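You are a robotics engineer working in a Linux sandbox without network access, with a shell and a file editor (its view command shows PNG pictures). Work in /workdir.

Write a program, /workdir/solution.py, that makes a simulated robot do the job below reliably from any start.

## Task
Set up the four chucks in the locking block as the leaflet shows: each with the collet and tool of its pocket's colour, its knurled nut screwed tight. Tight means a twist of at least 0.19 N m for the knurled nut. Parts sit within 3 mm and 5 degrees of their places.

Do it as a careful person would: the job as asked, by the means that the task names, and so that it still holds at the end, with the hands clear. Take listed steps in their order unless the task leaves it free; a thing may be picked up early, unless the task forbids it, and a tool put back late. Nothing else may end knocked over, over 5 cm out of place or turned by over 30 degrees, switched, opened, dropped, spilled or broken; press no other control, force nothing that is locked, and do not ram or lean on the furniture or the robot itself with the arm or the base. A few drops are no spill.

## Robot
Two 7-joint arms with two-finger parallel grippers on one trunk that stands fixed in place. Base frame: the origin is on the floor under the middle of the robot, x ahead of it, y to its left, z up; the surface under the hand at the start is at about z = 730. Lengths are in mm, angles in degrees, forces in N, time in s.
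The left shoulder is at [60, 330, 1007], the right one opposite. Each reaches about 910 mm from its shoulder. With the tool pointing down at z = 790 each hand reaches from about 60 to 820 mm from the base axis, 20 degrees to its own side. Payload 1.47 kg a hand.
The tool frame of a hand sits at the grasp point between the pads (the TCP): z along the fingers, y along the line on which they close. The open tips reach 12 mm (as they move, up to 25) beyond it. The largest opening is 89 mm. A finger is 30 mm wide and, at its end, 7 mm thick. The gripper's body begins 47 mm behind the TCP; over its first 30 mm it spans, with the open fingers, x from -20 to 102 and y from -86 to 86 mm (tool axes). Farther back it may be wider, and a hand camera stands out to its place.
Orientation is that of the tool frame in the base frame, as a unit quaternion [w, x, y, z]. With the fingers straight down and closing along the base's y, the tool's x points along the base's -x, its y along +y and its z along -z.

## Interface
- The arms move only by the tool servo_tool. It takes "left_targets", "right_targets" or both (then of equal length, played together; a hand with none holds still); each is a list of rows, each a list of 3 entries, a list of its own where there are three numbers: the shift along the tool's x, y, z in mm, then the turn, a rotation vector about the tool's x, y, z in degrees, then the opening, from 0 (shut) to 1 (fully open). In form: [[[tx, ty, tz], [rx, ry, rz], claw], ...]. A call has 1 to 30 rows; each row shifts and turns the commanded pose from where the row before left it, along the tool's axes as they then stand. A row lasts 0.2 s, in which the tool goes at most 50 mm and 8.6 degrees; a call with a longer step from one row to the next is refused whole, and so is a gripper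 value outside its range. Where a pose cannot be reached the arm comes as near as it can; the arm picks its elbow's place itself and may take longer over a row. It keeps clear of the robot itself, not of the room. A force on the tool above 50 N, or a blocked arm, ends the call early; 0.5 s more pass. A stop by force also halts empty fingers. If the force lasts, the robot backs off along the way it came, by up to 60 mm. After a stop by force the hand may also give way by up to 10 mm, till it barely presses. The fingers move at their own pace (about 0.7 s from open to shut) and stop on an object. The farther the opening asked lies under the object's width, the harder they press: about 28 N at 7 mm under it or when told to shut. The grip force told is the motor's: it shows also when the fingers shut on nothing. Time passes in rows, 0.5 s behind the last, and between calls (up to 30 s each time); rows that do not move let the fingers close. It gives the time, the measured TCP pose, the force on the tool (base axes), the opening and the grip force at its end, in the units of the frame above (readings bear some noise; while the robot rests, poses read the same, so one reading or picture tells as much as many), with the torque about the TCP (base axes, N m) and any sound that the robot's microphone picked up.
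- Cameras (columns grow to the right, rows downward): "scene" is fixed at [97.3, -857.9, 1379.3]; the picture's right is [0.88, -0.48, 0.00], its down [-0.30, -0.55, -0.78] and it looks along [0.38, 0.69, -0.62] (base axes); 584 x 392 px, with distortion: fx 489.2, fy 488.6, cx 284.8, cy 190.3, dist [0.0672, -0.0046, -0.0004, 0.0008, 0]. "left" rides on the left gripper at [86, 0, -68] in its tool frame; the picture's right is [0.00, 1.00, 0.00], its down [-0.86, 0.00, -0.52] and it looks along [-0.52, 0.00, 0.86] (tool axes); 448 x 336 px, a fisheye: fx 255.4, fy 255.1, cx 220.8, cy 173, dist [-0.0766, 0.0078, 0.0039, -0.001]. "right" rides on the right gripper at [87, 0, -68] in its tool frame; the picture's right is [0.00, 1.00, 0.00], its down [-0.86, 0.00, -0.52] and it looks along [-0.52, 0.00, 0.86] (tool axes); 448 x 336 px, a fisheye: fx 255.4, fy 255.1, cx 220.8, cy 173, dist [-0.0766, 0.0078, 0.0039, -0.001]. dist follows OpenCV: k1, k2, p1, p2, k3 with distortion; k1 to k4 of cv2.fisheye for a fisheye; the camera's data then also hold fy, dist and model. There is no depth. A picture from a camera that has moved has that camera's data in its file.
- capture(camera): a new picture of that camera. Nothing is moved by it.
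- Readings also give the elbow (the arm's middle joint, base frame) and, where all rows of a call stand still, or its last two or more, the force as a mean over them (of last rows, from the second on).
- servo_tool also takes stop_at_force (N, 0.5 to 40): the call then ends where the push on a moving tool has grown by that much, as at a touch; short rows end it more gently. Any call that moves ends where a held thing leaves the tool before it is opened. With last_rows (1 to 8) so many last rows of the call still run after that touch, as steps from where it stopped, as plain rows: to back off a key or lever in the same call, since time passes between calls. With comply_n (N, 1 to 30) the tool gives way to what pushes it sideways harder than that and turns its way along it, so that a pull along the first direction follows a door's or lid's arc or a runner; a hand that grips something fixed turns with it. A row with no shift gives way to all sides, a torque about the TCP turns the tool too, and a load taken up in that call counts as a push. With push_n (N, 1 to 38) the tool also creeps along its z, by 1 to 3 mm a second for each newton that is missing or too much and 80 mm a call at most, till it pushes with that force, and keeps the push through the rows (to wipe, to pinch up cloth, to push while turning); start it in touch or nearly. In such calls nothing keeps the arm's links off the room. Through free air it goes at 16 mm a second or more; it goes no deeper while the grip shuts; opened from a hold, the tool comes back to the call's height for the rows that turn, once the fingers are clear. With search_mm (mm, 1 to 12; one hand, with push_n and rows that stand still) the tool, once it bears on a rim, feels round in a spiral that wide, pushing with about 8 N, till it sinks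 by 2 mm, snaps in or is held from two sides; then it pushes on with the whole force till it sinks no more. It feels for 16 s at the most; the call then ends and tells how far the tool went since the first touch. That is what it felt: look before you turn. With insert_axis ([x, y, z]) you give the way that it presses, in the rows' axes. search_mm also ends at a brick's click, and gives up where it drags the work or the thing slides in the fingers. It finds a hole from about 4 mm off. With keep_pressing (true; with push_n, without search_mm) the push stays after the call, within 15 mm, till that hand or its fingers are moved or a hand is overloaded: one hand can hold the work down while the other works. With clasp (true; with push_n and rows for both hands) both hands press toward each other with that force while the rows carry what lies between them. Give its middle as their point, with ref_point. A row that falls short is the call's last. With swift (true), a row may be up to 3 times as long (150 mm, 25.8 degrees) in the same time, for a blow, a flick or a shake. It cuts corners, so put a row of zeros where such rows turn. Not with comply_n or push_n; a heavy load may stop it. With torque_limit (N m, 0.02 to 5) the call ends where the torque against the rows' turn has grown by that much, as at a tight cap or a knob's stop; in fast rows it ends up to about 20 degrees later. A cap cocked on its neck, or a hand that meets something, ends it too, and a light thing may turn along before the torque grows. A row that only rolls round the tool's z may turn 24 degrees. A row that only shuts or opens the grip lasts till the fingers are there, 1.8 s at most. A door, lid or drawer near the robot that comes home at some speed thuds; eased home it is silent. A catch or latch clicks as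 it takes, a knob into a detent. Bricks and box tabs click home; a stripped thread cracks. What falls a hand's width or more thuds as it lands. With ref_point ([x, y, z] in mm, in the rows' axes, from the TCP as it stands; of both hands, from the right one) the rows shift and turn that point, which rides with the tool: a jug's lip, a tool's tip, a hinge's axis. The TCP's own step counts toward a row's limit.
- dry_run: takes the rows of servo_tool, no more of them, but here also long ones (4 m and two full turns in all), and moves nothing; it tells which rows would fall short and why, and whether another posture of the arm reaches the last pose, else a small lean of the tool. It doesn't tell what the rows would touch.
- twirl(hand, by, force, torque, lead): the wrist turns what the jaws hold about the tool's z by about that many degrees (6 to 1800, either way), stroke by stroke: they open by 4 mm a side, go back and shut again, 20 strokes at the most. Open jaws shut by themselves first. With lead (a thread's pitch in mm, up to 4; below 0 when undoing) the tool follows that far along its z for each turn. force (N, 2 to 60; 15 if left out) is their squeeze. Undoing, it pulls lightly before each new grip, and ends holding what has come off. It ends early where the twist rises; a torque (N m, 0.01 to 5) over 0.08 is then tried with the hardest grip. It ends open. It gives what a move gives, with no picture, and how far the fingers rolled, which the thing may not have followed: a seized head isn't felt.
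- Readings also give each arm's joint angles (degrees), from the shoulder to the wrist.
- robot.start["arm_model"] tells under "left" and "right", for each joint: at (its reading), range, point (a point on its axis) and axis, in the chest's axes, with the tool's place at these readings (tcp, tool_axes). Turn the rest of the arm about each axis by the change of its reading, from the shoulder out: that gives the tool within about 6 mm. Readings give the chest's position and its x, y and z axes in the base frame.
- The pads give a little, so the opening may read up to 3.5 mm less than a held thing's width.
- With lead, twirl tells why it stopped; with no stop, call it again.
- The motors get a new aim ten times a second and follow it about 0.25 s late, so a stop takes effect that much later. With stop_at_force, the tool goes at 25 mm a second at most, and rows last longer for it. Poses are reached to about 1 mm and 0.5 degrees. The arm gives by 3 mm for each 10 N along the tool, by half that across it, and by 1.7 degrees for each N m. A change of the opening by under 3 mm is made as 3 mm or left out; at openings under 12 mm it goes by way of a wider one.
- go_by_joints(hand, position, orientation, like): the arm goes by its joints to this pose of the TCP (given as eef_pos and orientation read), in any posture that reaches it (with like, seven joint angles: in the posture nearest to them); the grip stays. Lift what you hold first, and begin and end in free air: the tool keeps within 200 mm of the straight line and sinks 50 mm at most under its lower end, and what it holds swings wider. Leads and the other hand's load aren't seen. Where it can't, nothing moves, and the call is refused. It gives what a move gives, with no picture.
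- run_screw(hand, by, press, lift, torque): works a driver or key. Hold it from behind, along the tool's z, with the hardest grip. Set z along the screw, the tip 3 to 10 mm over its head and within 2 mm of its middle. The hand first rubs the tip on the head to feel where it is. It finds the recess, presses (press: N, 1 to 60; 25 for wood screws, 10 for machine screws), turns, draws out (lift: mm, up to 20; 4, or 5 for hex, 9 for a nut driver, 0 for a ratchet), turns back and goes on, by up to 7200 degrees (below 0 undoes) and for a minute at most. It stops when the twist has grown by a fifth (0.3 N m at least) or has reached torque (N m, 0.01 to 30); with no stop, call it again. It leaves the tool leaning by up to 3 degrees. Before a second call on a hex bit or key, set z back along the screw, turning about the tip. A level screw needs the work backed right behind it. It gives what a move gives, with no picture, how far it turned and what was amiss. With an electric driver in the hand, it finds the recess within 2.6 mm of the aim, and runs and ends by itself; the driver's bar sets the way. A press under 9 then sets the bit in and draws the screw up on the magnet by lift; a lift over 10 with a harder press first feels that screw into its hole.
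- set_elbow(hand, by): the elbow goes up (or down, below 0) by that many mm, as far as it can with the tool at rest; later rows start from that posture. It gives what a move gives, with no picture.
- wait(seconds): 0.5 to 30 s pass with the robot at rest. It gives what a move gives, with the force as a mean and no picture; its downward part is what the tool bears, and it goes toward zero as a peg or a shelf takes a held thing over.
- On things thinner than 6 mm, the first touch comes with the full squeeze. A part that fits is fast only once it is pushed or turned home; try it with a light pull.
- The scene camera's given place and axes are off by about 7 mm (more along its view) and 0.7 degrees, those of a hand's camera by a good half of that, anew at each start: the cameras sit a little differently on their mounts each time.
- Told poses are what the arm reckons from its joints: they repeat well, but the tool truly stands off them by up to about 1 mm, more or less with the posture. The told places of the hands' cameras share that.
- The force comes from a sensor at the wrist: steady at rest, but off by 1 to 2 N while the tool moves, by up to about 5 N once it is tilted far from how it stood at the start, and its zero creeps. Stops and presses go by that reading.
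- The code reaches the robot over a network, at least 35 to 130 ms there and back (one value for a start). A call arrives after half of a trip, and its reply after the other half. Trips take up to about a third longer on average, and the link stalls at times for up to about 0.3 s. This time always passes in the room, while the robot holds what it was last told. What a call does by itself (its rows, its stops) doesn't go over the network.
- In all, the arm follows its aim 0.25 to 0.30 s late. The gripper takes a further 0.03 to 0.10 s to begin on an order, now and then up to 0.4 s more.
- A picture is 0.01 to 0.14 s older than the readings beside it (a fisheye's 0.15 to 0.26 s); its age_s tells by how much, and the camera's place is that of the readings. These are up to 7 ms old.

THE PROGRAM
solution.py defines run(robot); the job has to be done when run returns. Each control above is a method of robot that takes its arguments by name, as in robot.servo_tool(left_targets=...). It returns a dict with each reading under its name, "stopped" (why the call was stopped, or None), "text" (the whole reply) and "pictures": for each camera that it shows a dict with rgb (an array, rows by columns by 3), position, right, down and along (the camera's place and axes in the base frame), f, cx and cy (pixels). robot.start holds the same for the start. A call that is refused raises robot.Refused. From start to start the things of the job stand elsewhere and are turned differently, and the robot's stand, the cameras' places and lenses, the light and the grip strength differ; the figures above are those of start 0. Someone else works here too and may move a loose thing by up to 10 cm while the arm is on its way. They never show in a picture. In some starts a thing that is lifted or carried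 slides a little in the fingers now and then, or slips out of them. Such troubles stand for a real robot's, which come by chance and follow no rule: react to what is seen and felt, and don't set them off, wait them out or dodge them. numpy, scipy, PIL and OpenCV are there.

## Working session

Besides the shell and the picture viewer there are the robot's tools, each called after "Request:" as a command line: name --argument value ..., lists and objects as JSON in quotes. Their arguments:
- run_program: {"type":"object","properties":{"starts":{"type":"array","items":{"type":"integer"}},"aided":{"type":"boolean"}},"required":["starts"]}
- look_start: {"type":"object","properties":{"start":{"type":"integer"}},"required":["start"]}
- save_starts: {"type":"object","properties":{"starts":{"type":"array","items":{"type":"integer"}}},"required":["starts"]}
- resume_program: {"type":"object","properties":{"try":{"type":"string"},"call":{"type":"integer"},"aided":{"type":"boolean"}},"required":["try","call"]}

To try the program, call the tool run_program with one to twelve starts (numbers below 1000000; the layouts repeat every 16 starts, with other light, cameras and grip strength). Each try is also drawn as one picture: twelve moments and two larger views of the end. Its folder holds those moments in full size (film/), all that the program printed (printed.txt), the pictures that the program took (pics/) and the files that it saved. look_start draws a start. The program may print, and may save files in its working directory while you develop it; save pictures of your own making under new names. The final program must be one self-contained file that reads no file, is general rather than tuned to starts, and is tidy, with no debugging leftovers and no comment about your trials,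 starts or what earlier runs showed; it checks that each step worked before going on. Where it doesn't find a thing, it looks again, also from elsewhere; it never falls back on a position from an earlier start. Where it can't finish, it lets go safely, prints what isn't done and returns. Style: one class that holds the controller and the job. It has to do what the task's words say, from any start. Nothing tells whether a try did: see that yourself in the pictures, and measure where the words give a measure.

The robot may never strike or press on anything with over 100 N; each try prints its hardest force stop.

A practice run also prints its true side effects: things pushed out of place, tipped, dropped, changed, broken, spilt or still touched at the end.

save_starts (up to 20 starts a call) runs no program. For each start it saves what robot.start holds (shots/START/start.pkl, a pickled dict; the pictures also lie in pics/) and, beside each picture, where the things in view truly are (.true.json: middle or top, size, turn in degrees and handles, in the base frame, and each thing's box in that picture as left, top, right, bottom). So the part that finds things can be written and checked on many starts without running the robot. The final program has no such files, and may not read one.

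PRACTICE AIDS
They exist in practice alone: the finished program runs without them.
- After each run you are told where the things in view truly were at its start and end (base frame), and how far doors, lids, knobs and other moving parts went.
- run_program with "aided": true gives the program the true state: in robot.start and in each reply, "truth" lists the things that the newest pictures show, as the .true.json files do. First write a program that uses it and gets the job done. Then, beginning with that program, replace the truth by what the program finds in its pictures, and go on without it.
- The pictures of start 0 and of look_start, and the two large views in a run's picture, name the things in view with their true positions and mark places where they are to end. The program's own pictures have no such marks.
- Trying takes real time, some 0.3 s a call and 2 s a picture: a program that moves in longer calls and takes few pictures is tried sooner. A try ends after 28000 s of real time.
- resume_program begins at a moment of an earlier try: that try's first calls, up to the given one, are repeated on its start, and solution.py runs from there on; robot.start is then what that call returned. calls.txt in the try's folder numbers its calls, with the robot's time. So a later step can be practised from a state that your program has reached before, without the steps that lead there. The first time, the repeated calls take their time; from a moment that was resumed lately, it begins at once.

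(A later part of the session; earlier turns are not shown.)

```bash
cd /workdir; cat src/s2_see.py; cat src/dev_tail.py
```

```text
def fixture_contour():
    """The edges of the fixtures' tops, as points with tangents."""
    pieces = []
    for x0, x1, y0, y1, z, _, _ in (BOARD, BLOCK, STAND, STRIP, RACK):
        pieces += [line((x, y0, z), (x, y1, z), (y1 - y0) // 16) for x in (x0, x1)]
        pieces += [line((x0, y, z), (x1, y, z), (x1 - x0) // 12) for y in (y0, y1)]
    for x, y in POCKETS:
        rim = circle((x, y, BLOCK_TOP), 15.8, 24)
        pieces += [rim[np.abs(rim[:, 0]) < 12], line((-29, y - 17, BLOCK_TOP), (-29, y + 17, BLOCK_TOP), 6)]
        pieces += [line((-31, y + side, BLOCK_TOP), (-37, y + side, BLOCK_TOP), 2) for side in (-20, 20)]
    pieces += [circle((x, y, STAND_TOP), 16.2, 12) for x, y in STAND_HOLES]
    return np.vstack(pieces)


def contour_votes(view, frames):
    """For many placings of the fixtures: how much edge a view shows round their contour."""
    shades = view.smooth.astype(np.float32) / 256
    slope = np.sqrt(sum(np.square(change).sum(2) for change in np.gradient(shades, axis=(0, 1)))).clip(max=8)
    edges = (cv2.GaussianBlur(slope, (0, 0), 2) - cv2.GaussianBlur(slope, (0, 0), 8)) * view.clear
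    return sample(edges, project(view, carried(frames, fixture_contour()[::2, :3]))).sum(1)


def fixture_backdrop(view, leaflet):
    """For each pixel, how far off the bare table, fixture or leaflet is, and what it looks like there."""
    origin = view.eye[:3, 3]
    rays = view.rays.reshape(-1, 3) @ view.eye[:3, :3].T.astype(np.float32) + np.float32(1e-9)
    depth = np.float32(TABLE_TOP - origin[2]) / np.minimum(rays[:, 2], -0.05)
    look = np.full(len(rays), TABLE, np.uint8)
    for box in FIXTURES:
        skin = box_skin((box[0], box[2], TABLE_TOP), (box[1], box[3], box[4]), 60)
        near = np.flatnonzero(cv2.dilate(hull_mask(view, [skin]).astype(np.uint8), None, iterations=2))
        distance, on_top = cast_on_box(box, origin, rays[near])
        first = distance < depth[near]
        depth[near[first]], look[near[first]] = distance[first], np.where(on_top[first], box[5], box[6])
    x, y, z = (origin.astype(np.float32) + depth[:, None] * rays).T
    (x0, y0), (x1, y1) = TABLE_EDGES
    look[(x < x0 + 5) | (x > x1) | (y < y0 + 5) | (y > y1 - 5)] = UNKNOWN
    for holes, top, radius, inside in ((POCKETS, BLOCK_TOP, 15.8, BLACK), (STAND_HOLES, STAND_TOP, 16.2, UNKNOWN),
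                                       (STRIP_HOLES, STRIP[4], 10.7, FLANK), (RACK_HOLES, RACK[4], 6, UNKNOWN)):
        level = np.flatnonzero(np.abs(z - top) < 0.1)
        for hole in holes:
            look[level[np.hypot(x[level] - hole[0], y[level] - hole[1]) < radius]] = inside
    for colour, (_, middle) in enumerate(POCKETS):
        look[(np.abs(y - middle) < 20) & (np.abs(x + 35) < 6) & (z > BLOCK_TOP - 30) & (z < BLOCK_TOP + 1)] = colour
    if leaflet is not None:
        local, heading = carried(inverse(leaflet), origin), rays @ leaflet[:3, :3].astype(np.float32)
        distance = -local[0] / np.maximum(heading[:, 0], 1e-3)
        across, up = local[1] + distance * heading[:, 1], local[2] + distance * heading[:, 2]
        met = (distance > 0) & (distance < depth) & (np.abs(across) < LEAFLET.width / 2 + 5) & (up < LEAFLET.length)
        depth[met], look[met] = distance[met], UNKNOWN
    return depth.reshape(view.clear.shape), look.reshape(view.clear.shape)


def sprite(view, part):
    """The pixels round a part in a view, with its depth and look at each."""
    cloud = carried(part.pose, skin_of(part.model, 8.0))
    where = np.nonzero(cv2.dilate(hull_mask(view, [cloud]).astype(np.uint8), None))
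    eye = inverse(part.pose) @ view.eye
    return (where,) + cast_on_part(part.model, eye[:3, 3], view.rays[where] @ eye[:3, :3].T, part.slots_known)


def tints(rgb, wood):
    """Brightness and two hue ratios of colours, as logarithms and against the colour of the board."""
    ratio = np.log((rgb + np.float32(12)) / (np.float32(wood) + 12))
    return ratio @ np.array([[1 / 3, 1, 0], [1 / 3, -1, 1], [1 / 3, 0, -1]], np.float32)


def make_view(hand, picture, width):
    """A picture with its lens, the told place of its camera and the pixels that the fingers leave clear."""
    rgb = np.ascontiguousarray(picture['rgb'], np.uint8)
    mount = pose(picture['position'])
    mount[:3, :3] = Rotation.from_matrix(np.column_stack([picture[k] for k in ('right', 'down', 'along')])).as_matrix()
    lens = (picture['f'], picture['fy']), (picture['cx'], picture['cy']), tuple(picture['dist'])
    smooth = (cv2.GaussianBlur(rgb.astype(np.float32), (0, 0), 0.8) * 256).astype(np.uint16)
    return Record(hand=hand, rgb=rgb, smooth=smooth, mount=mount, lens=lens, width=width,
                  rays=lens_rays(lens, rgb.shape[:2]))


def clear_pixels(view, tool, margin):
    """Where a picture shows neither the hand's own fingers nor the dark rim of the lens."""
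    clouds = [carried(tool, box_skin(low, high, 12)) for low, high in finger_boxes(view.width)]
    hidden = hull_mask(view, clouds).astype(np.uint8)
    hidden[-12:] = 1
    hidden[view.rays[..., 2] < 0.52] = 1
    hidden[0] = hidden[:, [0, -1]] = 1
    return 1 - cv2.dilate(hidden, None, iterations=margin)


def likeness(view, wood):
    """For each material, ten times the log likelihood of each pixel."""
    tint = np.moveaxis(tints(view.smooth / np.float32(256), wood), -1, 0)
    density = np.full((UNKNOWN + 1,) + view.clear.shape, 1, np.float32)
    for material, middle, spread in TINTS:
        square = sum(((t - m) / s) ** 2 for t, m, s in zip(tint, middle, spread))
        density[material] += (1 + square / 6) ** -4.5 / np.float32(np.prod(spread))
    return (10 * np.log(density)).astype(np.int8)


def stage(view, parts):
    """Set how strongly each pixel speaks for each material of a part, over the fixtures and the given parts."""
    depth, look = view.bare_depth.copy(), view.bare_look.copy()
    sprites = {}
    for part in parts:
        key = part.pose.tobytes()
        where, distance, met = sprites[key] = view.sprites.get(key) or sprite(view, part)
        first = distance < depth[where]
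        depth[where], look[where] = np.where(first, distance, depth[where]), np.where(first, met, look[where])
    expected = view.like[:TABLE].max(0) - FULL_EVIDENCE
    for shift in ((0, 0), (2, 0), (-2, 0), (0, 2), (0, -2)):
        expected = np.maximum(expected, np.take_along_axis(view.like, np.roll(look, shift, (0, 1))[None], 0)[0])
    view.evidence = np.maximum(view.like[:TABLE] - expected, -FULL_EVIDENCE)
    view.open_to = np.where((look != UNKNOWN) & (view.clear > 0), depth + 3, 0).astype(np.float16)
    view.depth, view.sprites = depth.astype(np.float16), sprites


def pixels_in_sight(view, points):
    """Rows and columns of points, and whether the view has anything to say about each."""
    columns, rows = np.moveaxis(np.rint(project(view, points)).astype(np.int32), -1, 0)
    rows, columns = rows.clip(0, view.clear.shape[0] - 1), columns.clip(0, view.clear.shape[1] - 1)
    offset = points - view.eye[:3, 3]
    return rows, columns, np.einsum('...k,...k', offset, offset) < view.open_to[rows, columns].astype(np.float32) ** 2


@lru_cache(None)
def aspects(model, count=200):
    """What is seen of a part from every third degree off its axis: points, their materials and the area of each."""
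    length, step = length_of(model), 0.5 if model[0] == 'tool' else 1.0
    radius = width_of(model) / 2
    reach = np.hypot(radius, length / 2)
    plane = grid(np.arange(-reach, reach, step), np.arange(step / 2 - radius, radius, step), [200])
    points, materials, areas = [], [], []
    for angle in range(0, 181, 3):
        frame = pose(UP * length / 2) @ turned('y', angle)
        origins, rays = carried(frame, plane), np.tile(-frame[:3, 2], (len(plane), 1))
        depth, look = cast_on_part(model, origins, rays, slots=False)
        met = np.flatnonzero(look != UNKNOWN)
        chosen = met[(np.arange(count) * 0.618034 % 1 * len(met)).astype(int)]
        points.append((origins + depth.clip(0, 400)[:, None] * rays)[chosen] - UP * PATCH_HEIGHT[model[0]])
        materials.append(look[chosen])
        areas.append(len(met) * step * step / count)
    return np.float32(points), np.array(materials), np.array(areas)


def weigh(model, patches, axes, views, count=200):
    """For many placings of a part: the area that speaks for it less that against it, and the area in sight."""
    points, materials, areas = aspects(model)
    score, sight, total = np.zeros(len(axes)), np.zeros(len(axes)), 1e-9
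    for view in views:
        toward = unit(view.eye[:3, 3] - patches)
        aspect = np.rint(angle_between(toward, axes) / 3).astype(int)
        side = unit(np.cross(axes, toward))
        frames = np.stack([np.cross(side, axes), side, axes], 1)
        rows, columns, seen = pixels_in_sight(view, points[aspect, :count] @ frames + patches[:, None])
        weight = 1 / max(np.linalg.norm(view.eye[:3, 3] - patches[0]), 150)
        area = weight * areas[aspect] * points.shape[1] / count
        score += area * (view.evidence[materials[aspect, :count], rows, columns] * seen).sum(1) / FULL_EVIDENCE
        sight += area * seen.sum(1)
        total += weight
    return score / total, sight / total


def best_views(views, point, count):
    """The nearest views in which neither the fingers nor a fixture hide a point."""
    showing = []
    for view in views:
        row, column, _ = pixels_in_sight(view, point + 8 * UP)
        distance = np.linalg.norm(view.eye[:3, 3] - point - 8 * UP)
        if view.clear[row, column] and view.bare_depth[row, column] > distance - 3:
            showing.append((distance, view))
    return [view for _, view in sorted(showing, key=lambda pair: pair[0])[:count]]


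def map_cells(points):
    """The cells of a height map in which points lie."""
    cells = ((points[..., :2] - MAP_CORNER.astype(points.dtype)) / MAP_CELL + 0.5).astype(np.int32)
    return cells[..., 0].clip(0, MAP_SHAPE[0] - 1), cells[..., 1].clip(0, MAP_SHAPE[1] - 1)


@lru_cache(None)
def fixture_map():
    """The heights of the table and the fixtures, with their holes open."""
    x, y = (np.indices(MAP_SHAPE).T * MAP_CELL + MAP_CORNER).T
    height = np.full(MAP_SHAPE, TABLE_TOP, np.float32)
    for x0, x1, y0, y1, top, _, _ in FIXTURES:
        height[(x >= x0) & (x <= x1) & (y >= y0) & (y <= y1) & (height < top)] = top
    for holes, radius in ((POCKETS, 17.5), (STAND_HOLES, 17.5), (STRIP_HOLES, 12), (RACK_HOLES, 8)):
        for hole in holes:
            height[np.hypot(x - hole[0], y - hole[1]) < radius] = 0
    return height


@lru_cache(None)
def table_map():
    """The cells of a height map that lie on the table."""
    places = np.moveaxis(np.indices(MAP_SHAPE), 0, -1) * MAP_CELL + MAP_CORNER
    return ((places > TABLE_EDGES[0]) & (places < TABLE_EDGES[1])).all(-1)


def height_over_fixtures(points):
    """How far a cloud of points (or each of many) could sink till it meets the table or a fixture."""
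    return (points[..., 2] - fixture_map()[map_cells(points)]).min(-1)


def merit(model, patches, axes, views, count=200):
    """How well many placings of a part fit the views, less a charge for sinking into a fixture or floating."""
    score, sight = weigh(model, patches, axes, views, count)
    side = unit(np.cross(axes, (0.01, 0.02, 1)) + (1e-3, 0, 0))
    skin = (skin_of(model, 8.0) - UP * PATCH_HEIGHT[model[0]]) * (0.9, 0.9, 1)
    gap = height_over_fixtures(skin @ np.stack([np.cross(side, axes), side, axes], 1) + patches[:, None])
    return score - sight * np.minimum(0.02 * np.maximum(-2 - gap, 0) + 0.01 * np.maximum(gap - 4, 0), 0.3)


def climb(model, patch, axis, views, shift, lean, rounds=10):
    """Improve a part's placing by random tries in ever finer steps."""
    random = np.random.default_rng(0)
    for step in np.geomspace(1, 0.15, rounds):
        noise = random.normal(size=(24, 6)) * step
        noise = np.vstack([np.zeros(6), noise, -noise])
        patches, axes = patch + noise[:, :3] * shift, unit(axis + noise[:, 3:] * np.radians(lean))
        elite = np.argsort(-merit(model, patches, axes, views, 200 if step < 0.4 else 80))[:7]
        patch, axis = patches[elite].mean(0), unit(axes[elite].mean(0))
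    return patch, axis


def new_part(model, patch, axis):
    frame = pose_along(patch - PATCH_HEIGHT[model[0]] * axis, axis)
    return Record(model=model, pose=frame, slots_known=False, seated=False, sure=False)


def patch_of(part):
    return carried(part.pose, UP * PATCH_HEIGHT[part.model[0]])


def support(part, views):
    """The area that speaks for a part where it is believed to be, and the area in sight."""
    return [value[0] for value in weigh(part.model, patch_of(part)[None], part.pose[None, :3, 2], views)]


@lru_cache(None)
def directions(count=90):
    """Unit vectors spread evenly over the sphere."""
    z, angle = np.linspace(1, -1, count), np.arange(count) * 2.399963
    return np.column_stack([np.sqrt(1 - z * z) * np.cos(angle), np.sqrt(1 - z * z) * np.sin(angle), z])


def fit_at(model, seed, views):
    """The best pose of a part with its patch near a point."""
    axes = directions()
    axes = axes[np.argsort(-weigh(model, np.tile(seed, (len(axes), 1)), axes, views, 80)[0])]
    other = axes[angle_between(axes, axes[0]) > 60][0]
    starts = ((UP, 7.0, 0.0), (axes[0], 6.0, 14.0), (other, 6.0, 14.0))
    patches, axes = np.stack([climb(model, seed, axis, views, *steps) for axis, *steps in starts], 1)
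    best = np.argmax(merit(model, patches, axes, views) * (1.05, 1, 1))
    return new_part(model, patches[best], axes[best])


def seeds(materials, views):
    """For each material, the points over the table at which the views agree in showing it."""
    xs, ys = [np.arange(low, high, 5) for low, high in zip(*TABLE_EDGES)]
    floor = grid(xs[xs < 300], ys, [0])
    floor[:, 2] = ndimage.grey_closing(fixture_map(), 21)[map_cells(floor)]
    lifts = np.array([5, 13, 21, 29, 44, 56])
    points = (floor + lifts[:, None, None] * UP).astype(np.float32)
    votes, voters = np.zeros((len(materials),) + points.shape[:2], np.float32), np.full(points.shape[:2], 0.5)
    for view in views:
        rows, columns, seen = pixels_in_sight(view, points)
        votes += (view.evidence[:, rows, columns][materials] > FULL_EVIDENCE / 2) * seen
        voters += seen
    found = {}
    for material, vote in zip(materials, votes):
        share = (vote / voters * (voters > 2)).reshape(len(lifts), -1, len(ys))
        share = ndimage.gaussian_filter(share, (0, 1, 1) if material != BLACK else (0, 2, 2))
        peaks = np.flatnonzero((share == ndimage.maximum_filter(share, (3, 7, 7))) & (share > 0.15))
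        peaks = peaks[np.argsort(-share.ravel()[peaks])][:16 if material == BLACK else 3]
        found[material] = points.reshape(-1, 3)[peaks].astype(float)
    return found


# ======================= development only =======================
import pickle as _pk, time as _tm, os as _os, traceback as _tb
np.set_printoptions(suppress=True, linewidth=220, precision=1)
_LOG = open('log.txt', 'w')
import builtins as _b
def print(*a, file=None, flush=None):
    _b.print(*a, file=_LOG, flush=True)
    if file is None: _b.print(*a)
_TN = {'twist drill': 0, 'reamer': 1, 'edge finder': 2, 'spot drill': 3}
def _model(n):
    if n == 'collet chuck': return ('chuck', None)
    if n == 'knurled nut': return ('nut', None)
    if n in _TN: return ('tool', _TN[n])
    if n.endswith(' collet'): return ('collet', COLOURS.index(n.split()[0]))
def centre_of(part): return carried(part.pose, UP * length_of(part.model) / 2)
class Dev(ChuckSetter):
    n = 0; last = None
    def call(self, control, **a):
        r = ChuckSetter.call(self, control, **a)
        self.n += 1
        for h in SIDES:
            if a.get('hand') == h or h + '_targets' in a: self.last = h
        if r.get('stopped') and 'as much as was asked' not in r['stopped']: print('   #%d STOP %s: %s' % (self.n, control, r['stopped'][:150]))
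        for k in r:
            if 'sound' in k or 'heard' in k: print('   #%d %s %s' % (self.n, k, r[k]))
        return r
    slipped = (); rnd = None
    def sweep(self, hand, ground, goal, joints):
        f = '/workdir/dev/slip.txt'
        if self.load and _os.path.exists(f) and not getattr(self.load, 'drawn', False):
            self.load.drawn = True; P = eval(open(f).read()); kind = self.load.part.model[0]
            if self.rnd is None: self.rnd = np.random.default_rng(int(self.site['left'][1, 3] * 1000) % 9973 + P.get('seed', 0))
            if self.slipped.count(kind) < P.get('most', 2) and self.rnd.random() < P.get(kind, 0):
                self.slipped += (kind,); q = self.joints(hand); q = q + (joints - q) * self.rnd.uniform(0.15, 1) ** 2
                ChuckSetter.sweep(self, hand, ground, self.arm_room(hand, ground, q[None])[0][0], q)
                print('SLIP', kind, centre_of(moved(self.load.part, self.tool(hand) @ self.load.hold)), file=_LOG)
                self.opening[hand] = self.width(hand) + 14
                self.servo(hand, [(self.rnd.normal(size=3) * (12, 12, 0), self.rnd.normal(size=3) * 2)] * 2); self.set_fingers(hand, 0.0)
                raise RuntimeError('simulated slip')
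        ChuckSetter.sweep(self, hand, ground, goal, joints)
    def snap(self, hand):
        v = ChuckSetter.snap(self, hand); self.lastpic = (self.n, hand); return v
    def true(self, p):
        T = self.state.get('truth')
        if T is None: return None
        T = T['things'] if isinstance(T, dict) else T
        c = carried(self.site[self.last or 'left'], centre_of(p))
        C = [t for t in T if _model(t['name']) == p.model]
        return min(C, key=lambda t: np.linalg.norm(c - t['centre'])) if C else None
    def err(self, p):
        t = self.true(p); S = self.site[self.last or 'left']; tilt = angle_between(p.pose[:3, 2], UP)
        if t is None: return 'at %s tilt %.0f' % (centre_of(p), tilt)
        W = S @ p.pose; s = 'err %s tilt %.1f/%s' % (carried(S, centre_of(p)) - t['centre'], tilt, t['tilt'])
        if p.model[0] == 'chuck': s += ' spin %.1f' % ((np.degrees(np.arctan2(W[1, 0], W[0, 0])) - t['yaw']) % 180 - 90)
        return s
    def log(self, tag, part, *a):
        h = self.last; s = ''; f = lambda v: ' '.join('%.2f' % x if x < 2 else '%.0f' % x for x in v)
        if part is None:
            print('#%d t%.0f %s' % (self.n, self.state['time_s'], tag), *[x.round(1 if tag != 'noway' else 3).tolist() if isinstance(x, np.ndarray) else x for x in a], file=_LOG); return
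        if tag in ('track', 'hold', 'check'):
            d = inverse(self.tool(h))[:3, :3] @ (patch_of(a[0]) - patch_of(part))
            s = 'mv %s rot %s %s %s' % (d, turn_between(self.tool(h), a[0].pose @ inverse(part.pose) @ self.tool(h)), self.err(a[0]), f(a[1:]))
        elif tag == 'plan':
            m = a[0]; s = 'at %s tilt %.0f %s cost %.0f slant %d open %d -> %s %s' % (centre_of(part), angle_between(part.pose[:3, 2], UP), m.hand, m.cost, m.grip.slant, m.opening, m.seat.pose[:3, 3], m.seat.final)
        elif tag == 'shut': s = 'w %.1f g %.0f' % (self.width(h), self.state[h + '_grip_force'])
        elif tag in ('seen', 'found'): s = '%s %s %s' % (centre_of(part).round(), self.err(part), f(a))
        else: s = ' '.join('%.1f' % x if isinstance(x, float) else str(x) for x in a)
        print('#%d t%.0f %s %s: %s' % (self.n, self.state['time_s'], tag, name_of(part), s), file=self.logfile(), flush=True)
        if tag in ('track', 'hold', 'check', 'seen', 'found'):
            fit = a[0] if tag in ('track', 'hold', 'check') else part
            self.rec.append(dict(tag=tag, pic=self.lastpic, model=part.model, before=part.pose.copy(), after=fit.pose.copy(), true=self.true(fit), width=self.width(h), values=a[fit is not part:],
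                                 others=[Record(**vars(p)) for p in self.others(part)], slots=part.slots_known, pivot=self.load and self.load.grip.pivot))
    def succeeds(self, step, *a):
        def f():
            try: step(*a)
            except (ValueError, LookupError, cv2.error): print('BUG', _tb.format_exc()[-900:]); raise
        return ChuckSetter.succeeds(self, f)
    def logfile(self): return _LOG
    def checkpoint(self, tag):
        d = {k: v for k, v in vars(self).items() if k not in ('robot', 'state', 'rec', 'survey')}; d['state'] = {k: v for k, v in self.state.items() if k != 'pictures'}
        _pk.dump(d, open('ck_%s.pkl' % tag, 'wb')); print('== checkpoint', tag, 'call', self.n, 'cpu %.0f' % _tm.process_time(), file=_LOG)
    def survey(self):
        ChuckSetter.survey(self)
        print('site', {h: s[:3, 3] for h, s in self.site.items()}, self.camera_error, 'leaflet', self.leaflet[:2, 3], 'missing', self.missing(), file=_LOG)
    def advance(self, part):
        self.checkpoint('%04d' % self.n)
        ChuckSetter.advance(self, part)
    def tighten(self, pocket):
        self.checkpoint('%04d' % self.n)
        ChuckSetter.tighten(self, pocket)
def run(robot):
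    R = '/workdir/dev/resume.txt'; t0 = _tm.time()
    if _os.path.exists(R) and robot.start['time_s'] > 0:
        J = Dev.__new__(Dev); vars(J).update(_pk.load(open(open(R).read().strip(), 'rb'))); J.robot = robot; J.state.update(robot.start); J.survey = lambda: None
    else: J = Dev(robot)
    J.rec = []
    try: J.run()
    except Exception: print(_tb.format_exc()[-1200:])
    J.checkpoint('end'); _pk.dump(J.rec, open('rec.pkl', 'wb')); print('real %.0f s' % (_tm.time() - t0))
```

```bash
cd /workdir; cat src/s3_fine.py src/s3_plan.py
```

```text
@lru_cache(None)
def rims_of(model, slots):
    """The circles at the corners of a part's outline, and the edges of a chuck's slots."""
    rims = np.vstack([circle(z * UP, r, int(2 * r) + 8) for r, z in sorted({v[:2] for v in OUTLINES[model]}) if r > 2])
    if model[0] != 'chuck' or not slots:
        return rims
    rims = rims[(np.hypot(rims[:, 0], rims[:, 1]) < 17) | (np.abs(rims[:, 1]) > SLOT_HALF_WIDTH)]
    walls = [line((x * 15, y * SLOT_HALF_WIDTH, z), (x * 21, y * SLOT_HALF_WIDTH, z), 4)
             for x, y, z in product((1, -1), (1, -1), (48.4, 64.4))]
    walls += [line((x * 21.5, y * SLOT_HALF_WIDTH, z), (x * 21.5, y * SLOT_HALF_WIDTH, z + 5), 2)
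              for x, y, z in product((1, -1), (1, -1), (48.4, 59.4))]
    return np.vstack([rims] + walls)


def contour_of(part, view):
    """The rims and flanks of a part that a view shows, as points with tangents in the site."""
    eye = (inverse(part.pose) @ view.eye)[:3, 3]
    pieces, outline = [rims_of(part.model, part.slots_known)], OUTLINES[part.model]
    for (r0, z0, _), (r1, z1, _) in zip(outline, outline[1:]):
        if z1 - z0 > 3:
            cosine = (r0 + (r1 - r0) / (z1 - z0) * (eye[2] - z0)) / (np.hypot(eye[0], eye[1]) + 1e-9)
            for side in (1, -1) if abs(cosine) < 1 else ():
                angle = np.arctan2(eye[1], eye[0]) + side * np.arccos(cosine)
                radial = np.array([np.cos(angle), np.sin(angle), 0])
                pieces.append(line(r0 * radial + z0 * UP, r1 * radial + z1 * UP, int((z1 - z0) / 3)))
    contour = np.vstack(pieces)
    if part.model[0] == 'chuck' and part.slots_known:
        contour = contour[(np.abs(contour[:, 0]) < 21.6) | (np.abs(contour[:, 1]) > SLOT_HALF_WIDTH)]
    distance = np.linalg.norm(contour[:, :3] - eye, axis=1)
    shown = cast_on_part(part.model, eye, unit(contour[:, :3] - eye), part.slots_known)[0] > distance - 1.5
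    contour = np.hstack([carried(part.pose, contour[:, :3]), contour[:, 3:] @ part.pose[:3, :3].T])
    rows, columns, _ = pixels_in_sight(view, contour[:, :3])
    return contour[shown & (view.clear[rows, columns] > 0) & (view.depth[rows, columns] > distance - 5)]


def moved(part, frame):
    return Record(**{**vars(part), 'pose': frame})


def polish(part, views, slack, axes=None, reaches=(4, 3, 2, 1.5)):
    """Fit a part's pose to the edges in views, and tell which share of its contour has an edge on it.

    Slack is how far the pose may be off: three shifts and three turns, in the given axes or the site's.
    """
    pivot = pose(patch_of(part))
    pivot[:3, :3] = np.eye(3) if axes is None else axes[:3, :3]
    first, slack = inverse(pivot) @ part.pose, np.array(slack, float)
    values, share = np.zeros(6), 0.0

    def change(values):
        return pivot @ pose(values[:3] * slack[:3], values[3:] * slack[3:])

    for reach in reaches:
        contours = [contour_of(part, view) for view in views]
        matches = [(view, *matched_edges(view, shown, reach)) for view, shown in zip(views, contours) if len(shown)]
        if not matches:
            break
        back = inverse(change(values))

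        def misses(values):
            shift = change(values) @ back
            return np.concatenate([edge_misses(view, carried(shift, points), *rest) for view, points, *rest in matches])

        miss = misses(values)
        slopes = np.column_stack([(misses(values + step) - miss) / 0.01 for step in np.eye(6) * 0.01])
        step = np.zeros(6)
        for _ in range(5):
            weights = 0.5 / (1 + ((miss + slopes @ step) / (0.3 * reach)) ** 2)
            step = -np.linalg.solve(slopes.T * weights @ slopes + np.eye(6), slopes.T * weights @ miss + values)
        values = values + step
        part = moved(part, change(values) @ first)
        share = np.sum(np.exp(-(miss + slopes @ step) ** 2)) / sum(map(len, contours))
    return part, share


def slot_scores(part, view, angles):
    """For some turns of a chuck about its axis: how well the edges of its flange agree with a view's."""
    band = np.vstack([circle(z * UP, 26, 16)[:, :3] for z in (46, 67)])
    zone = hull_mask(view, [carried(part.pose, band)]) & (view.clear > 0)
    if zone.sum() < 50:
        return np.zeros(len(angles))
    left, top, width, height = cv2.boundingRect(cv2.dilate(zone.astype(np.uint8), None, iterations=3))
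    box = np.s_[top:top + height, left:left + width]

    def slopes(shade, blur):
        slope = np.stack(np.gradient(cv2.GaussianBlur(shade, (0, 0), blur)))
        return slope / np.maximum(np.hypot(*slope) / 0.15, 1) * zone[box]

    seen, scores = slopes(np.log(view.rgb[box].mean(2) + 12), 1.0), []
    for angle in angles:
        eye = inverse(part.pose @ turned('z', angle)) @ view.eye
        depth, look = cast_on_part(part.model, eye[:3, 3], view.rays[box].reshape(-1, 3) @ eye[:3, :3].T)
        look = np.where(depth < view.depth[box].ravel() + 3, look, view.bare_look[box].ravel())
        drawn = slopes(SHADES[look].reshape(height, width), 1.3)
        scores.append(np.sum(drawn * (seen - drawn / 4)))
    return np.array(scores)


def with_slots(part, views, trust=0.0):
    """The part with, if it is a chuck, the turn of its slots worked out; trust favours the turn that it has."""
    if part.model[0] != 'chuck':
        return part
    angles = np.arange(-88, 90, 4)
    scores = sum(slot_scores(part, view, angles) for view in views) - trust * np.minimum(np.abs(angles) / 12, 1)
    part = Record(**{**vars(part), 'pose': part.pose @ turned('z', angles[scores.argmax()]), 'slots_known': True})
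    return polish(part, views, (1, 1, 0.1, 0, 0, 3), part.pose, (2, 1.5))[0]


def set_down(part, axis):
    """The part with the given axis, its patch where it was, lowered onto the fixtures."""
    frame = pose_along(patch_of(part) - PATCH_HEIGHT[part.model[0]] * axis, axis, part.pose[:3, :2] @ (1, 0.01))
    frame[2, 3] -= height_over_fixtures(carried(frame, skin_of(part.model) * (0.85, 0.85, 1)))
    return moved(part, frame)


def laid_down(part):
    """The part lying level on the top, of the table or a fixture, that is nearest to its underside."""
    patch, radius = patch_of(part), width_of(part.model) / 2
    floor = min(np.unique(fixture_map()), key=lambda top: abs(top + radius - patch[2]))
    return new_part(part.model, np.append(patch[:2], floor + radius), unit(part.pose[:3, 2] * (1, 1, 0) + (1e-6, 0, 0)))


def twins(part):
    """A part as it is, and turned end for end about its patch."""
    return [new_part(part.model, patch_of(part), way * part.pose[:3, 2]) for way in (1, -1)]


def end_marks(tool, views):
    """How well views bear out which end of a tool is which: it ends where it should, and its shank is plain."""
    end, marks = length_of(tool.model), 0.0
    heights = np.arange(-6, end + 5, 0.5)

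    def stretches(*spans):
        return sum(weight * ((heights >= low) & (heights < high)) / (high - low) for low, high, weight in spans)

    changing = stretches((-1.5, 1.5, 1), (end - 3, end + 0.5, 1), (4, 31, -3))
    standing_out = stretches((-5, -2, -1), (1, 4, 1), (end - 5, end - 2, 1), (end + 1, end + 4, -1))
    for view in views:
        side = np.cross(tool.pose[:3, 2], unit(view.eye[:3, 3] - patch_of(tool)))
        offsets = np.outer((-0.85, 0.85, -0.3, 0, 0.3), width_of(tool.model) * unit(side))
        points = carried(tool.pose, np.outer(heights, UP)) + offsets[:, None]
        shades = np.log(sample(view.smooth, project(view, points)) / 256 + 12)
        change = np.linalg.norm(np.gradient(shades[2:], axis=1), axis=2).mean(0)
        contrast = np.linalg.norm(shades[2:] - shades[:2, None], axis=3).mean(1).min(0)
        marks += side @ side * pixels_in_sight(view, points[3])[2] @ (change * changing + contrast * standing_out / 5)
    return marks


def settle(part, views, seats, hops=0):
    """The pose near a part's rough one that fits the views best, and how well; an upright or level one is favoured.

    While the fit is poor, up to so many random hops from the best pose so far are tried as well.
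    """
    fits, random = [], np.random.default_rng(0)

    def consider(start, slack=(4, 4, 4, 15, 15, 15), reaches=(4, 3, 2, 1.5), favour=1.0):
        fit, share = polish(start, views, slack, reaches=reaches)
        score, sight = support(fit, views)
        sunk = np.clip(-height_over_fixtures(carried(fit.pose, skin_of(fit.model, 4.0) * (0.6, 0.6, 1))), 0, 5)
        fits.append((share * favour * (1 + score / (sight + 1)) * (1 - 0.04 * sunk), fit, share * favour))
        fits.sort(key=lambda entry: -entry[0])

    axes = [part.pose[:3, 2]]
    if part.model[0] == 'nut':
        axes += [-part.pose[:3, 2], -UP] + [carried(turned(a, t), UP) for a in 'xy' for t in (27, -27)]
    elif part.model[0] == 'chuck':
        axes += [-part.pose[:3, 2]]
    for axis in axes:
        consider(new_part(part.model, patch_of(part), axis))
    for rest in [set_down(part, UP)] + [moved(part, seat.pose) for seat in seats]:
        if np.linalg.norm(patch_of(rest) - patch_of(part)) < 10:
            consider(rest, (4, 4, 0.3, 0, 0, 0), favour=1.12)
    for k in range(hops):
        if fits[0][2] > 0.5:
            break
        base = fits[k % 2][1]
        axis = unit((base.pose[:3, 2] if k % 3 else UP) + 0.3 * random.normal(size=3))
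        consider(new_part(part.model, patch_of(base) + 4 * random.normal(size=3), axis), reaches=(8, 5, 3, 1.5))
    if part.model[0] != 'tool' or is_standing(fits[0][1]):
        return fits[0][1:]
    for twin in twins(fits[0][1]):
        consider(twin, (2, 2, 2, 3, 3, 3))
        if part_gap(laid_down(twin), twin) < 25:
            consider(laid_down(twin), (4, 4, 0.3, 0, 0, 6), (6, 4, 3, 2, 1.5), favour=1.12)
    return max(twins(fits[0][1]), key=lambda twin: end_marks(twin, views)), fits[0][2]


def edge_maps(view):
    """For each of eight directions, how clearly an edge runs that way within two pixels of each pixel."""
    shade = np.log(view.smooth.mean(2, dtype=np.float32) / 256 + 12)
    down, right = np.gradient(shade)
    across = [np.abs(down * np.cos(angle) - right * np.sin(angle)) for angle in np.arange(8) * np.pi / 8]
    return np.stack([cv2.dilate(np.minimum(slope / 0.06, 1), None, iterations=2) for slope in across]) * view.clear


def slides(part, pivot, view, count=10):
    """The poses, turned and shifted between the pads, at which a held part's contour meets the most edges."""
    kind, edges, found = KINDS[part.model[0]], edge_maps(view), []
    grip = pose(carried(part.pose, pivot))
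    grip[:3, :3] = view.tool[:3, :3]
    shifts = grid(np.arange(-9, 10, 1.5), [0], np.arange(-9, 16, 1.5)) @ grip[:3, :3].T
    for turn in range(-kind.swing, kind.swing + 1, 4):
        start = moved(part, grip @ turned('y', turn) @ inverse(grip) @ part.pose)
        contour = contour_of(start, view)
        dx, dy = (project(view, contour[:, :3] + 0.1 * contour[:, 3:]) - project(view, contour[:, :3])).T
        rows, columns, _ = pixels_in_sight(view, contour[:, :3] + shifts[:, None])
        score = (edges[np.rint(np.arctan2(dy, dx) * 8 / np.pi).astype(int) % 8, rows, columns] - 0.4).sum(1)
        found += [(score[k], moved(part, pose(shifts[k]) @ start.pose)) for k in np.argsort(-score)[:6]]
    chosen = []
    for _, slid in sorted(found, key=lambda pair: -pair[0]):
        if len(chosen) < count and all(part_gap(slid, other) > 3 for other in chosen):
            chosen.append(slid)
    return chosen


def fit_in_hand(part, pivot, view):
    """A held part as it is believed to be, unless a view shows that it has slid in the fingers."""
    usual_sight = support(part, [view])[1]

    def rated(start, slack, reaches, doubt):
        fit, share = polish(start, [view], slack, view.tool, reaches)
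        spread = len(np.unique(project(view, contour_of(fit, view)[:, :3]) // 3, axis=0))
        score, sight = support(fit, [view])
        slide = np.linalg.norm(carried(fit.pose, pivot) - carried(part.pose, pivot))
        # Only a chuck is heavy enough to swing freely between the pads, and no part swings up by itself.
        sinks = (fit.pose[2, 2] - part.pose[2, 2]) * (pivot[2] - length_of(part.model) / 2) > 0
        stiffness = 0.001 if part.model[0] == 'chuck' else 0.005 if sinks else 0.02
        doubt *= 0.12 + 0.012 * slide + stiffness * min(angle_between(fit.pose[:3, 2], part.pose[:3, 2]), 20)
        return share * spread / (spread + 9) + 0.25 * score / (max(sight, usual_sight) + 20) - doubt, fit

    rivals = [rated(part, (0.15, 0.5, 0.15, 0.5, 0.1, 1), (3, 2), 0)]
    rivals += [rated(start, (1, 0.5, 1.5, 0.5, 2, 2), (6, 3, 2), 1) for start in [part] + slides(part, pivot, view)]
    return max(rivals, key=lambda rival: rival[0])[1]


def part_gap(a, b):
    """How far the ends of two placings of a part lie apart."""
    ends = UP * [[0], [max(length_of(a.model), 40)]]
    return np.linalg.norm(carried(a.pose, ends) - carried(b.pose, ends), axis=1).max()


@lru_cache(None)
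def core_of(model):
    """A map by height and radius of what lies well inside a part's material."""
    section = np.zeros((101, 31), np.uint8)
    cv2.fillPoly(section, [np.rint(np.array(OUTLINES[model])[:, :2] + (0, 2)).astype(np.int32)], 1)
    return cv2.erode(section, None, iterations=2)


def coincide(a, b):
    """Whether two parts would fill the same room."""
    for first, second in ((a, b), (b, a)):
        x, y, z = carried(inverse(second.pose) @ first.pose, skin_of(first.model, 4.0)).T
        rows, columns = (z + 2.5).astype(int).clip(0, 100), (np.hypot(x, y) + 0.5).astype(int).clip(0, 30)
        if core_of(second.model)[rows, columns].sum() > 5:
            return True
    return a.model == b.model and np.linalg.norm(patch_of(a) - patch_of(b)) < 15


def is_standing(part):
    return angle_between(part.pose[:3, 2], UP) < 2


# ---------------------------------------------------------------------------------------------- room and reach

def raised(frame, by):
    return pose(UP * by) @ frame


def terrain(leaflet, parts, allowance=0):
    """Height maps of all that is on the table: bare, and widened for the fingers, the hand's body and the arm."""
    width = LEAFLET.width / 2 + 10 if leaflet is not None else 450
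    leaflet = pose((150, 0, TABLE_TOP)) @ turned('y', LEAFLET.lean) if leaflet is None else leaflet
    clouds = [carried(leaflet, grid([-10, 0], np.arange(-width, width, 3), np.arange(0, LEAFLET.length, 3)))]
    cloud = np.vstack(clouds + [carried(part.pose, skin_of(part.model)) for part in parts])
    height = fixture_map() + np.float32(allowance)
    np.maximum.at(height, map_cells(cloud), cloud[:, 2])
    fine, wide, far = [cv2.dilate(height, cv2.getStructuringElement(shape, (size, size)))
                       for shape, size in ((cv2.MORPH_CROSS, 3), (cv2.MORPH_ELLIPSE, 11), (cv2.MORPH_RECT, 49))]
    return Record(bare=height, fine=fine, wide=wide, far=far)


def room_over(height, frames, points):
    """For each of many poses, how far the points that it carries stay over a height map."""
    placed = carried(frames.astype(np.float32), points.astype(np.float32))
    return (placed[..., 2] - height[map_cells(placed)]).min(-1)


@lru_cache(None)
def finger_points(width):
    return np.vstack([box_skin(low, high, 5 if high[2] > finger_tip(width) - 10 else 8)
                      for low, high in finger_boxes(width)])


@lru_cache(None)
def body_points():
    return np.vstack([box_skin(low, high, 14 if high[2] > -100 else 24) for low, high in BODY_BOXES])


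def hand_room(ground, frames, widths):
    """How far the hand could sink from each of many poses, at any of some openings."""
    fingers = np.vstack([finger_points(round(width)) for width in widths])
    return np.minimum(room_over(ground.fine, frames, fingers), room_over(ground.wide, frames, body_points()))


def letting_go(ground, width, seat, places, slack=0.0):
    """For many tool poses at a seat: what it costs to let go there, and how far short of them the hand must stay."""
    drop = np.maximum(1 - hand_room(ground, places, (width, width + 9)), 0)
    return np.where(drop <= seat.drop + slack, 1.5 * drop + seat.cost, np.inf), drop


def spare_seat(frame, drop=0.0, cost=0.0):
    return Record(pose=frame, pocket=None, final=False, keyed=False, drop=drop, cost=cost + abs(frame[1, 3]) / 100)


def turns_about_z(first=0.0):
    return np.array([turned('z', first + 15 * k) for k in range(24)])


def turn_angles(frames, frame):
    """By how much each of many poses is turned against one."""
    return np.degrees(np.arccos(np.clip((np.sum(frames[:, :3, :3] * frame[:3, :3], (1, 2)) - 1) / 2, -1, 1)))


@lru_cache(None)
def grips(model):
    """The ways to hold a part, the best first, each with the hand's slant to the part's axis and its pose there."""
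    skin, found = skin_of(model, 3.0), []
    for handle, slant in product(HANDLES[model[0]], range(-165, 181, 15)):
        width = width_of(model, *handle.zone)
        tip, boxes = finger_tip(width), [np.sort(box, 0) for box in finger_boxes(width + 1.5) + BODY_BOXES]
        # A long part that points at the camera shows little of how it lies in the fingers.
        base = handle.cost + abs(slant) / 3 + 12 * (slant % 180 in (30, 45, 60) and length_of(model) > 50)
        for aim, across, deep in product(handle.aims, (0, -6, 6, -11, 11), handle.depths):
            frame = pose(UP * aim) @ turned('y', 180 + slant) @ pose((-across, 0, deep - tip))
            x, _, z = carried(inverse(frame), np.outer(np.arange(*handle.zone) + 0.5, UP)).T
            held = np.mean((np.abs(x) < 14) & (z < tip - 1.5) & (z > tip - 38))
            points = carried(inverse(frame), skin)
            struck = (((points > low - (2, 0, 2)) & (points < high + (2, 0, 2))).all(1).any() for low, high in boxes)
            if held >= 0.2 and not any(struck):
                cost = base + 15 * (1 - held) + abs(across) * (0.3 if slant == 0 else 0.1) + deep / 50
                found.append(Record(cost=cost + 0.5 * handle.aims.index(aim), slant=slant, frame=frame, width=width,
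                                    pivot=handle.pivot * UP, droop=handle.droop))
    return sorted(found, key=lambda grip: grip.cost)


def arm_chain(model, joints):
    """For many postures: a point on each joint's axis, the axes, and the tool's pose, in the chest's frame."""
    turn, shift = np.tile(np.eye(3), (len(joints), 1, 1)), np.zeros((len(joints), 3))
    points, axes = [], []
    for axis, point, angles in zip(unit(model['axis']), np.array(model['point']), np.radians(joints - model['at']).T):
        points.append(turn @ point + shift)
        axes.append(turn @ axis)
        turn = turn @ Rotation.from_rotvec(angles[:, None] * axis).as_matrix()
        shift = points[-1] - turn @ point
    tools = np.tile(np.eye(4), (len(joints), 1, 1))
    tools[:, :3, :3], tools[:, :3, 3] = turn @ np.transpose(model['tool_axes']), turn @ np.array(model['tcp']) + shift
    return np.stack(points, 1), np.stack(axes, 1), tools


def arm_postures(model, side, goals, joints=None, rounds=30):
    """Postures with the elbow up for many tool poses in the chest's frame, and whether each gets there."""
    tidy = joints is None
    if tidy:
        outward = goals[:, :3, 3] - 240 * goals[:, :3, 2] - model['point'][0]
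        bearing, camera = [np.degrees(np.arctan2(v[:, 1], v[:, 0]))
                           for v in (outward, goals[:, :3, 0] * -goals[:, 2:3, 2] + goals[:, :3, 2] * goals[:, 2:3, 0])]
        joints = np.tile([0.0, 10, 0, 100, 0, 60, 0], (len(goals), 1))
        joints[:, 0], joints[:, 6] = -side * bearing, (side * ((camera - bearing + 180) % 360 - 180)).clip(-150, 150)
    low, high = np.transpose(model['range'])
    low, high = np.minimum(low + (8, 8, 8, 30, 8, 8, 12), joints), np.maximum(high - (8, 8, 8, 5, 8, 8, 12), joints)
    for left in range(rounds, 0, -1):
        points, axes, tools = arm_chain(model, joints)
        twist = Rotation.from_matrix(goals[:, :3, :3] @ tools[:, :3, :3].transpose(0, 2, 1)).as_rotvec()
        error = np.hstack([(goals - tools)[:, :3, 3] / 300, twist])[..., None]
        rates = np.concatenate([np.cross(axes, tools[:, None, :3, 3] - points) / 300, axes], 2)
        wish = np.radians(joints * (0, 0, -0.5, 0, 0, 0, 0))[..., None] * (tidy and left > 8)
        jacobian = rates.transpose(0, 2, 1)
        step = (rates @ np.linalg.solve(jacobian @ rates + 1e-3 * np.eye(6), error - jacobian @ wish) + wish)[..., 0]
        step *= np.minimum(1, 0.4 / np.abs(step).max(1, keepdims=True).clip(1e-9))
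        joints = (joints + np.degrees(step)).clip(low, high)
    return joints, np.linalg.norm(error[..., 0], axis=1) < 0.003


def strain(joints):
    """A cost for postures that leave the arm little freedom or take it across the trunk."""
    swing, _, twist, elbow, wrist, _, roll = joints.T
    return (np.maximum(np.abs(roll) - 100, 0) / 8 + np.abs(roll) / 90 + np.abs(wrist) / 30 + np.abs(twist) / 10
            + np.maximum(55 - elbow, 0) / 4 + np.maximum(elbow - 150, 0) / 4 + np.maximum(elbow - 165, 0) * 4
            + np.maximum(swing - 55, 0) / 2 + np.maximum(swing - 68, 0) * 4)


def grasp_costs(ground, grasps, width):
    """For many grasps: a cost for how little room the hand has there, infinite if it has none or comes from below."""
    cost, able = np.full(len(grasps), np.inf), (np.abs(grasps[:, 2, 1]) < 0.3) & (grasps[:, 2, 2] < -0.35)
    if able.any():
        room = hand_room(ground, grasps[able], (width, width + 9))
        # Thin things are pinched with the fingertips right down on what they lie on.
        least = np.where((width < 15) & (grasps[able, 2, 2] < -0.98), -2.5, 1)
        cost[able] = np.where(room > least, 3 * np.maximum(2 - room, 0), np.inf)
    return cost


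def grasp_turns(part):
    """Turns about a part's axis, beginning with the one at which the fingers close along a level line."""
    return turns_about_z(0 if is_standing(part) else np.degrees(np.arctan2(part.pose[2, 1], part.pose[2, 0])))


def ways_out(ground, part):
    """Level courses along and across a part, also squared to the block: the free shifts, and how open the end is."""
    level = (cv2.morphologyEx(ground.fine, cv2.MORPH_GRADIENT, None) < 3) & table_map()
    openness = sum(np.minimum(ndimage.distance_transform_edt(free) * MAP_CELL, enough)
                   for free, enough in ((level, 45), (ground.fine < 70, 90)))
    axis, core = part.pose[:3, 2], carried(part.pose, skin_of(part.model) * (0.6, 0.6, 1))
    lying = abs(axis[2]) < 0.9
    own = lying * np.degrees(np.arctan2(axis[1], axis[0]))
    for heading, turn in [*product([own], (0, 90, 180, 270)), *product([90 * round(own / 90)], (0, 180))]:
        frame = turned('z', heading + turn)
        shifts = np.arange(0, 91, 5)[:, None] * frame[:3, 0]
        cells = map_cells(core + shifts[:, None])
        gaps = (core[:, 2] - ground.bare[cells]).min(1)
        free = (gaps > gaps[0] - 3) & table_map()[cells].all(1)
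        steps, rolls = np.sum(np.minimum.accumulate(free)) - 1, lying and turn % 180 > 0
        if steps > 1:
            yield Record(frame=frame, ahead=frame[:3, 0], shifts=shifts[2:steps + 1:2], rolls=rolls,
                         way=min(5 * steps * (1 + rolls), 30), openness=openness[cells][min(steps, 6)].mean())


def rolling_strokes(ground, part, course):
    """Ways to roll a part along a course under the shut fingertips."""
    axis, length = part.pose[:3, 2], length_of(part.model)
    crests = np.array([carried(part.pose, z * UP) + width_of(part.model, z - 4, z + 4) / 2 * (UP - axis * axis[2])
                       for z in np.linspace(6, length - 6, 7)])
    crests = crests[crests[:, 2] > crests[:, 2].max() - 6]
    for crest, turn, lean in product(crests, range(0, 360, 90), (0, 6)):
        # The overlap is how far the rear edge of the fingertips lies behind the part's crest.
        rear, side = (7, 15) if turn % 180 else (15, 7)
        overlaps, offsets = grid(np.arange(2 * rear - 8, -4, -1.5), (0, side - 3, 3 - side)).T
        tips = turned('y', lean) @ pose((rear, 0, 0), turn * UP) @ turned('y', 180) @ pose(-finger_tip(0) * UP)
        frames = np.tile(course.frame @ tips, (3, len(overlaps), 1, 1))
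        frames[..., :3, 3] += crest - np.outer(overlaps, course.ahead) + np.outer(offsets, course.frame[:3, 1])
        frames[..., :3, 3] += np.outer((0, 0.5, 1), course.ahead)[:, None] * course.way
        free = np.flatnonzero((hand_room(ground, frames.reshape(-1, 4, 4), (0,)).reshape(3, -1) > 0.5).all(0))
        for k in free[:1]:
            aside = abs(axis @ (crest - crests.mean(0))) + abs(offsets[k])
            yield Record(cost=lean / 3 + aside / 8 - overlaps[k] / 2, grasp=raised(frames[0, k], 2.5),
                         last=frames[2, k], overlap=overlaps[k])


def pushing_strokes(ground, part, course):
    """Ways to push a part along a course with the shut fingertips."""
    skin = carried(part.pose, skin_of(part.model))
    depths, shifts = skin @ course.ahead, np.arange(-12, course.way + 1, 3)
    rear = skin[depths < depths.min() + 6].mean(0)
    rear += (depths.min() - rear @ course.ahead) * course.ahead
    low = min(6, rear[2] - skin[:, 2].min() - 1.5)
    for turn, offset, sink in product(range(0, 360, 90), (0, -1, 1), (low, 0)):
        front, side = (7, 15) if turn % 180 else (15, 7)
        tips = pose((-front, offset * (side - 4), -sink), turn * UP) @ turned('y', 180) @ pose(-finger_tip(0) * UP)
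        frames = np.array([pose(rear + shift * course.ahead) @ course.frame @ tips for shift in shifts])
        last = np.sum(np.minimum.accumulate(hand_room(ground, frames, (0,))) > 0.5) - 1
        if last > 6:
            yield Record(cost=3 * abs(offset) - sink / 2 - shifts[last] / 3, grasp=frames[0], last=frames[last])


def narrowest(width):
    """The least opening that the fingers may tell while they hold something of a width."""
    return 0.93 * width - 3.5


def squared(hold):
    """A part's pose in the tool frame once the pads have brought its axis into the plane between them."""
    grip = carried(hold, UP * np.dot(hold[:3, 2], 15 * UP - hold[:3, 3]))
    frame = pose_along((0, 0, 0), hold[:3, 2] * (1, 0, 1), hold[:3, 0])
    frame[:3, 3] = grip * (1, 0, 1) - frame[:3, 2] * np.dot(grip - hold[:3, 3], hold[:3, 2])
    return frame


def name_of(part):
    kind, colour = part.model
    return kind if colour is None else COLOURS[colour] + ' ' + kind
```

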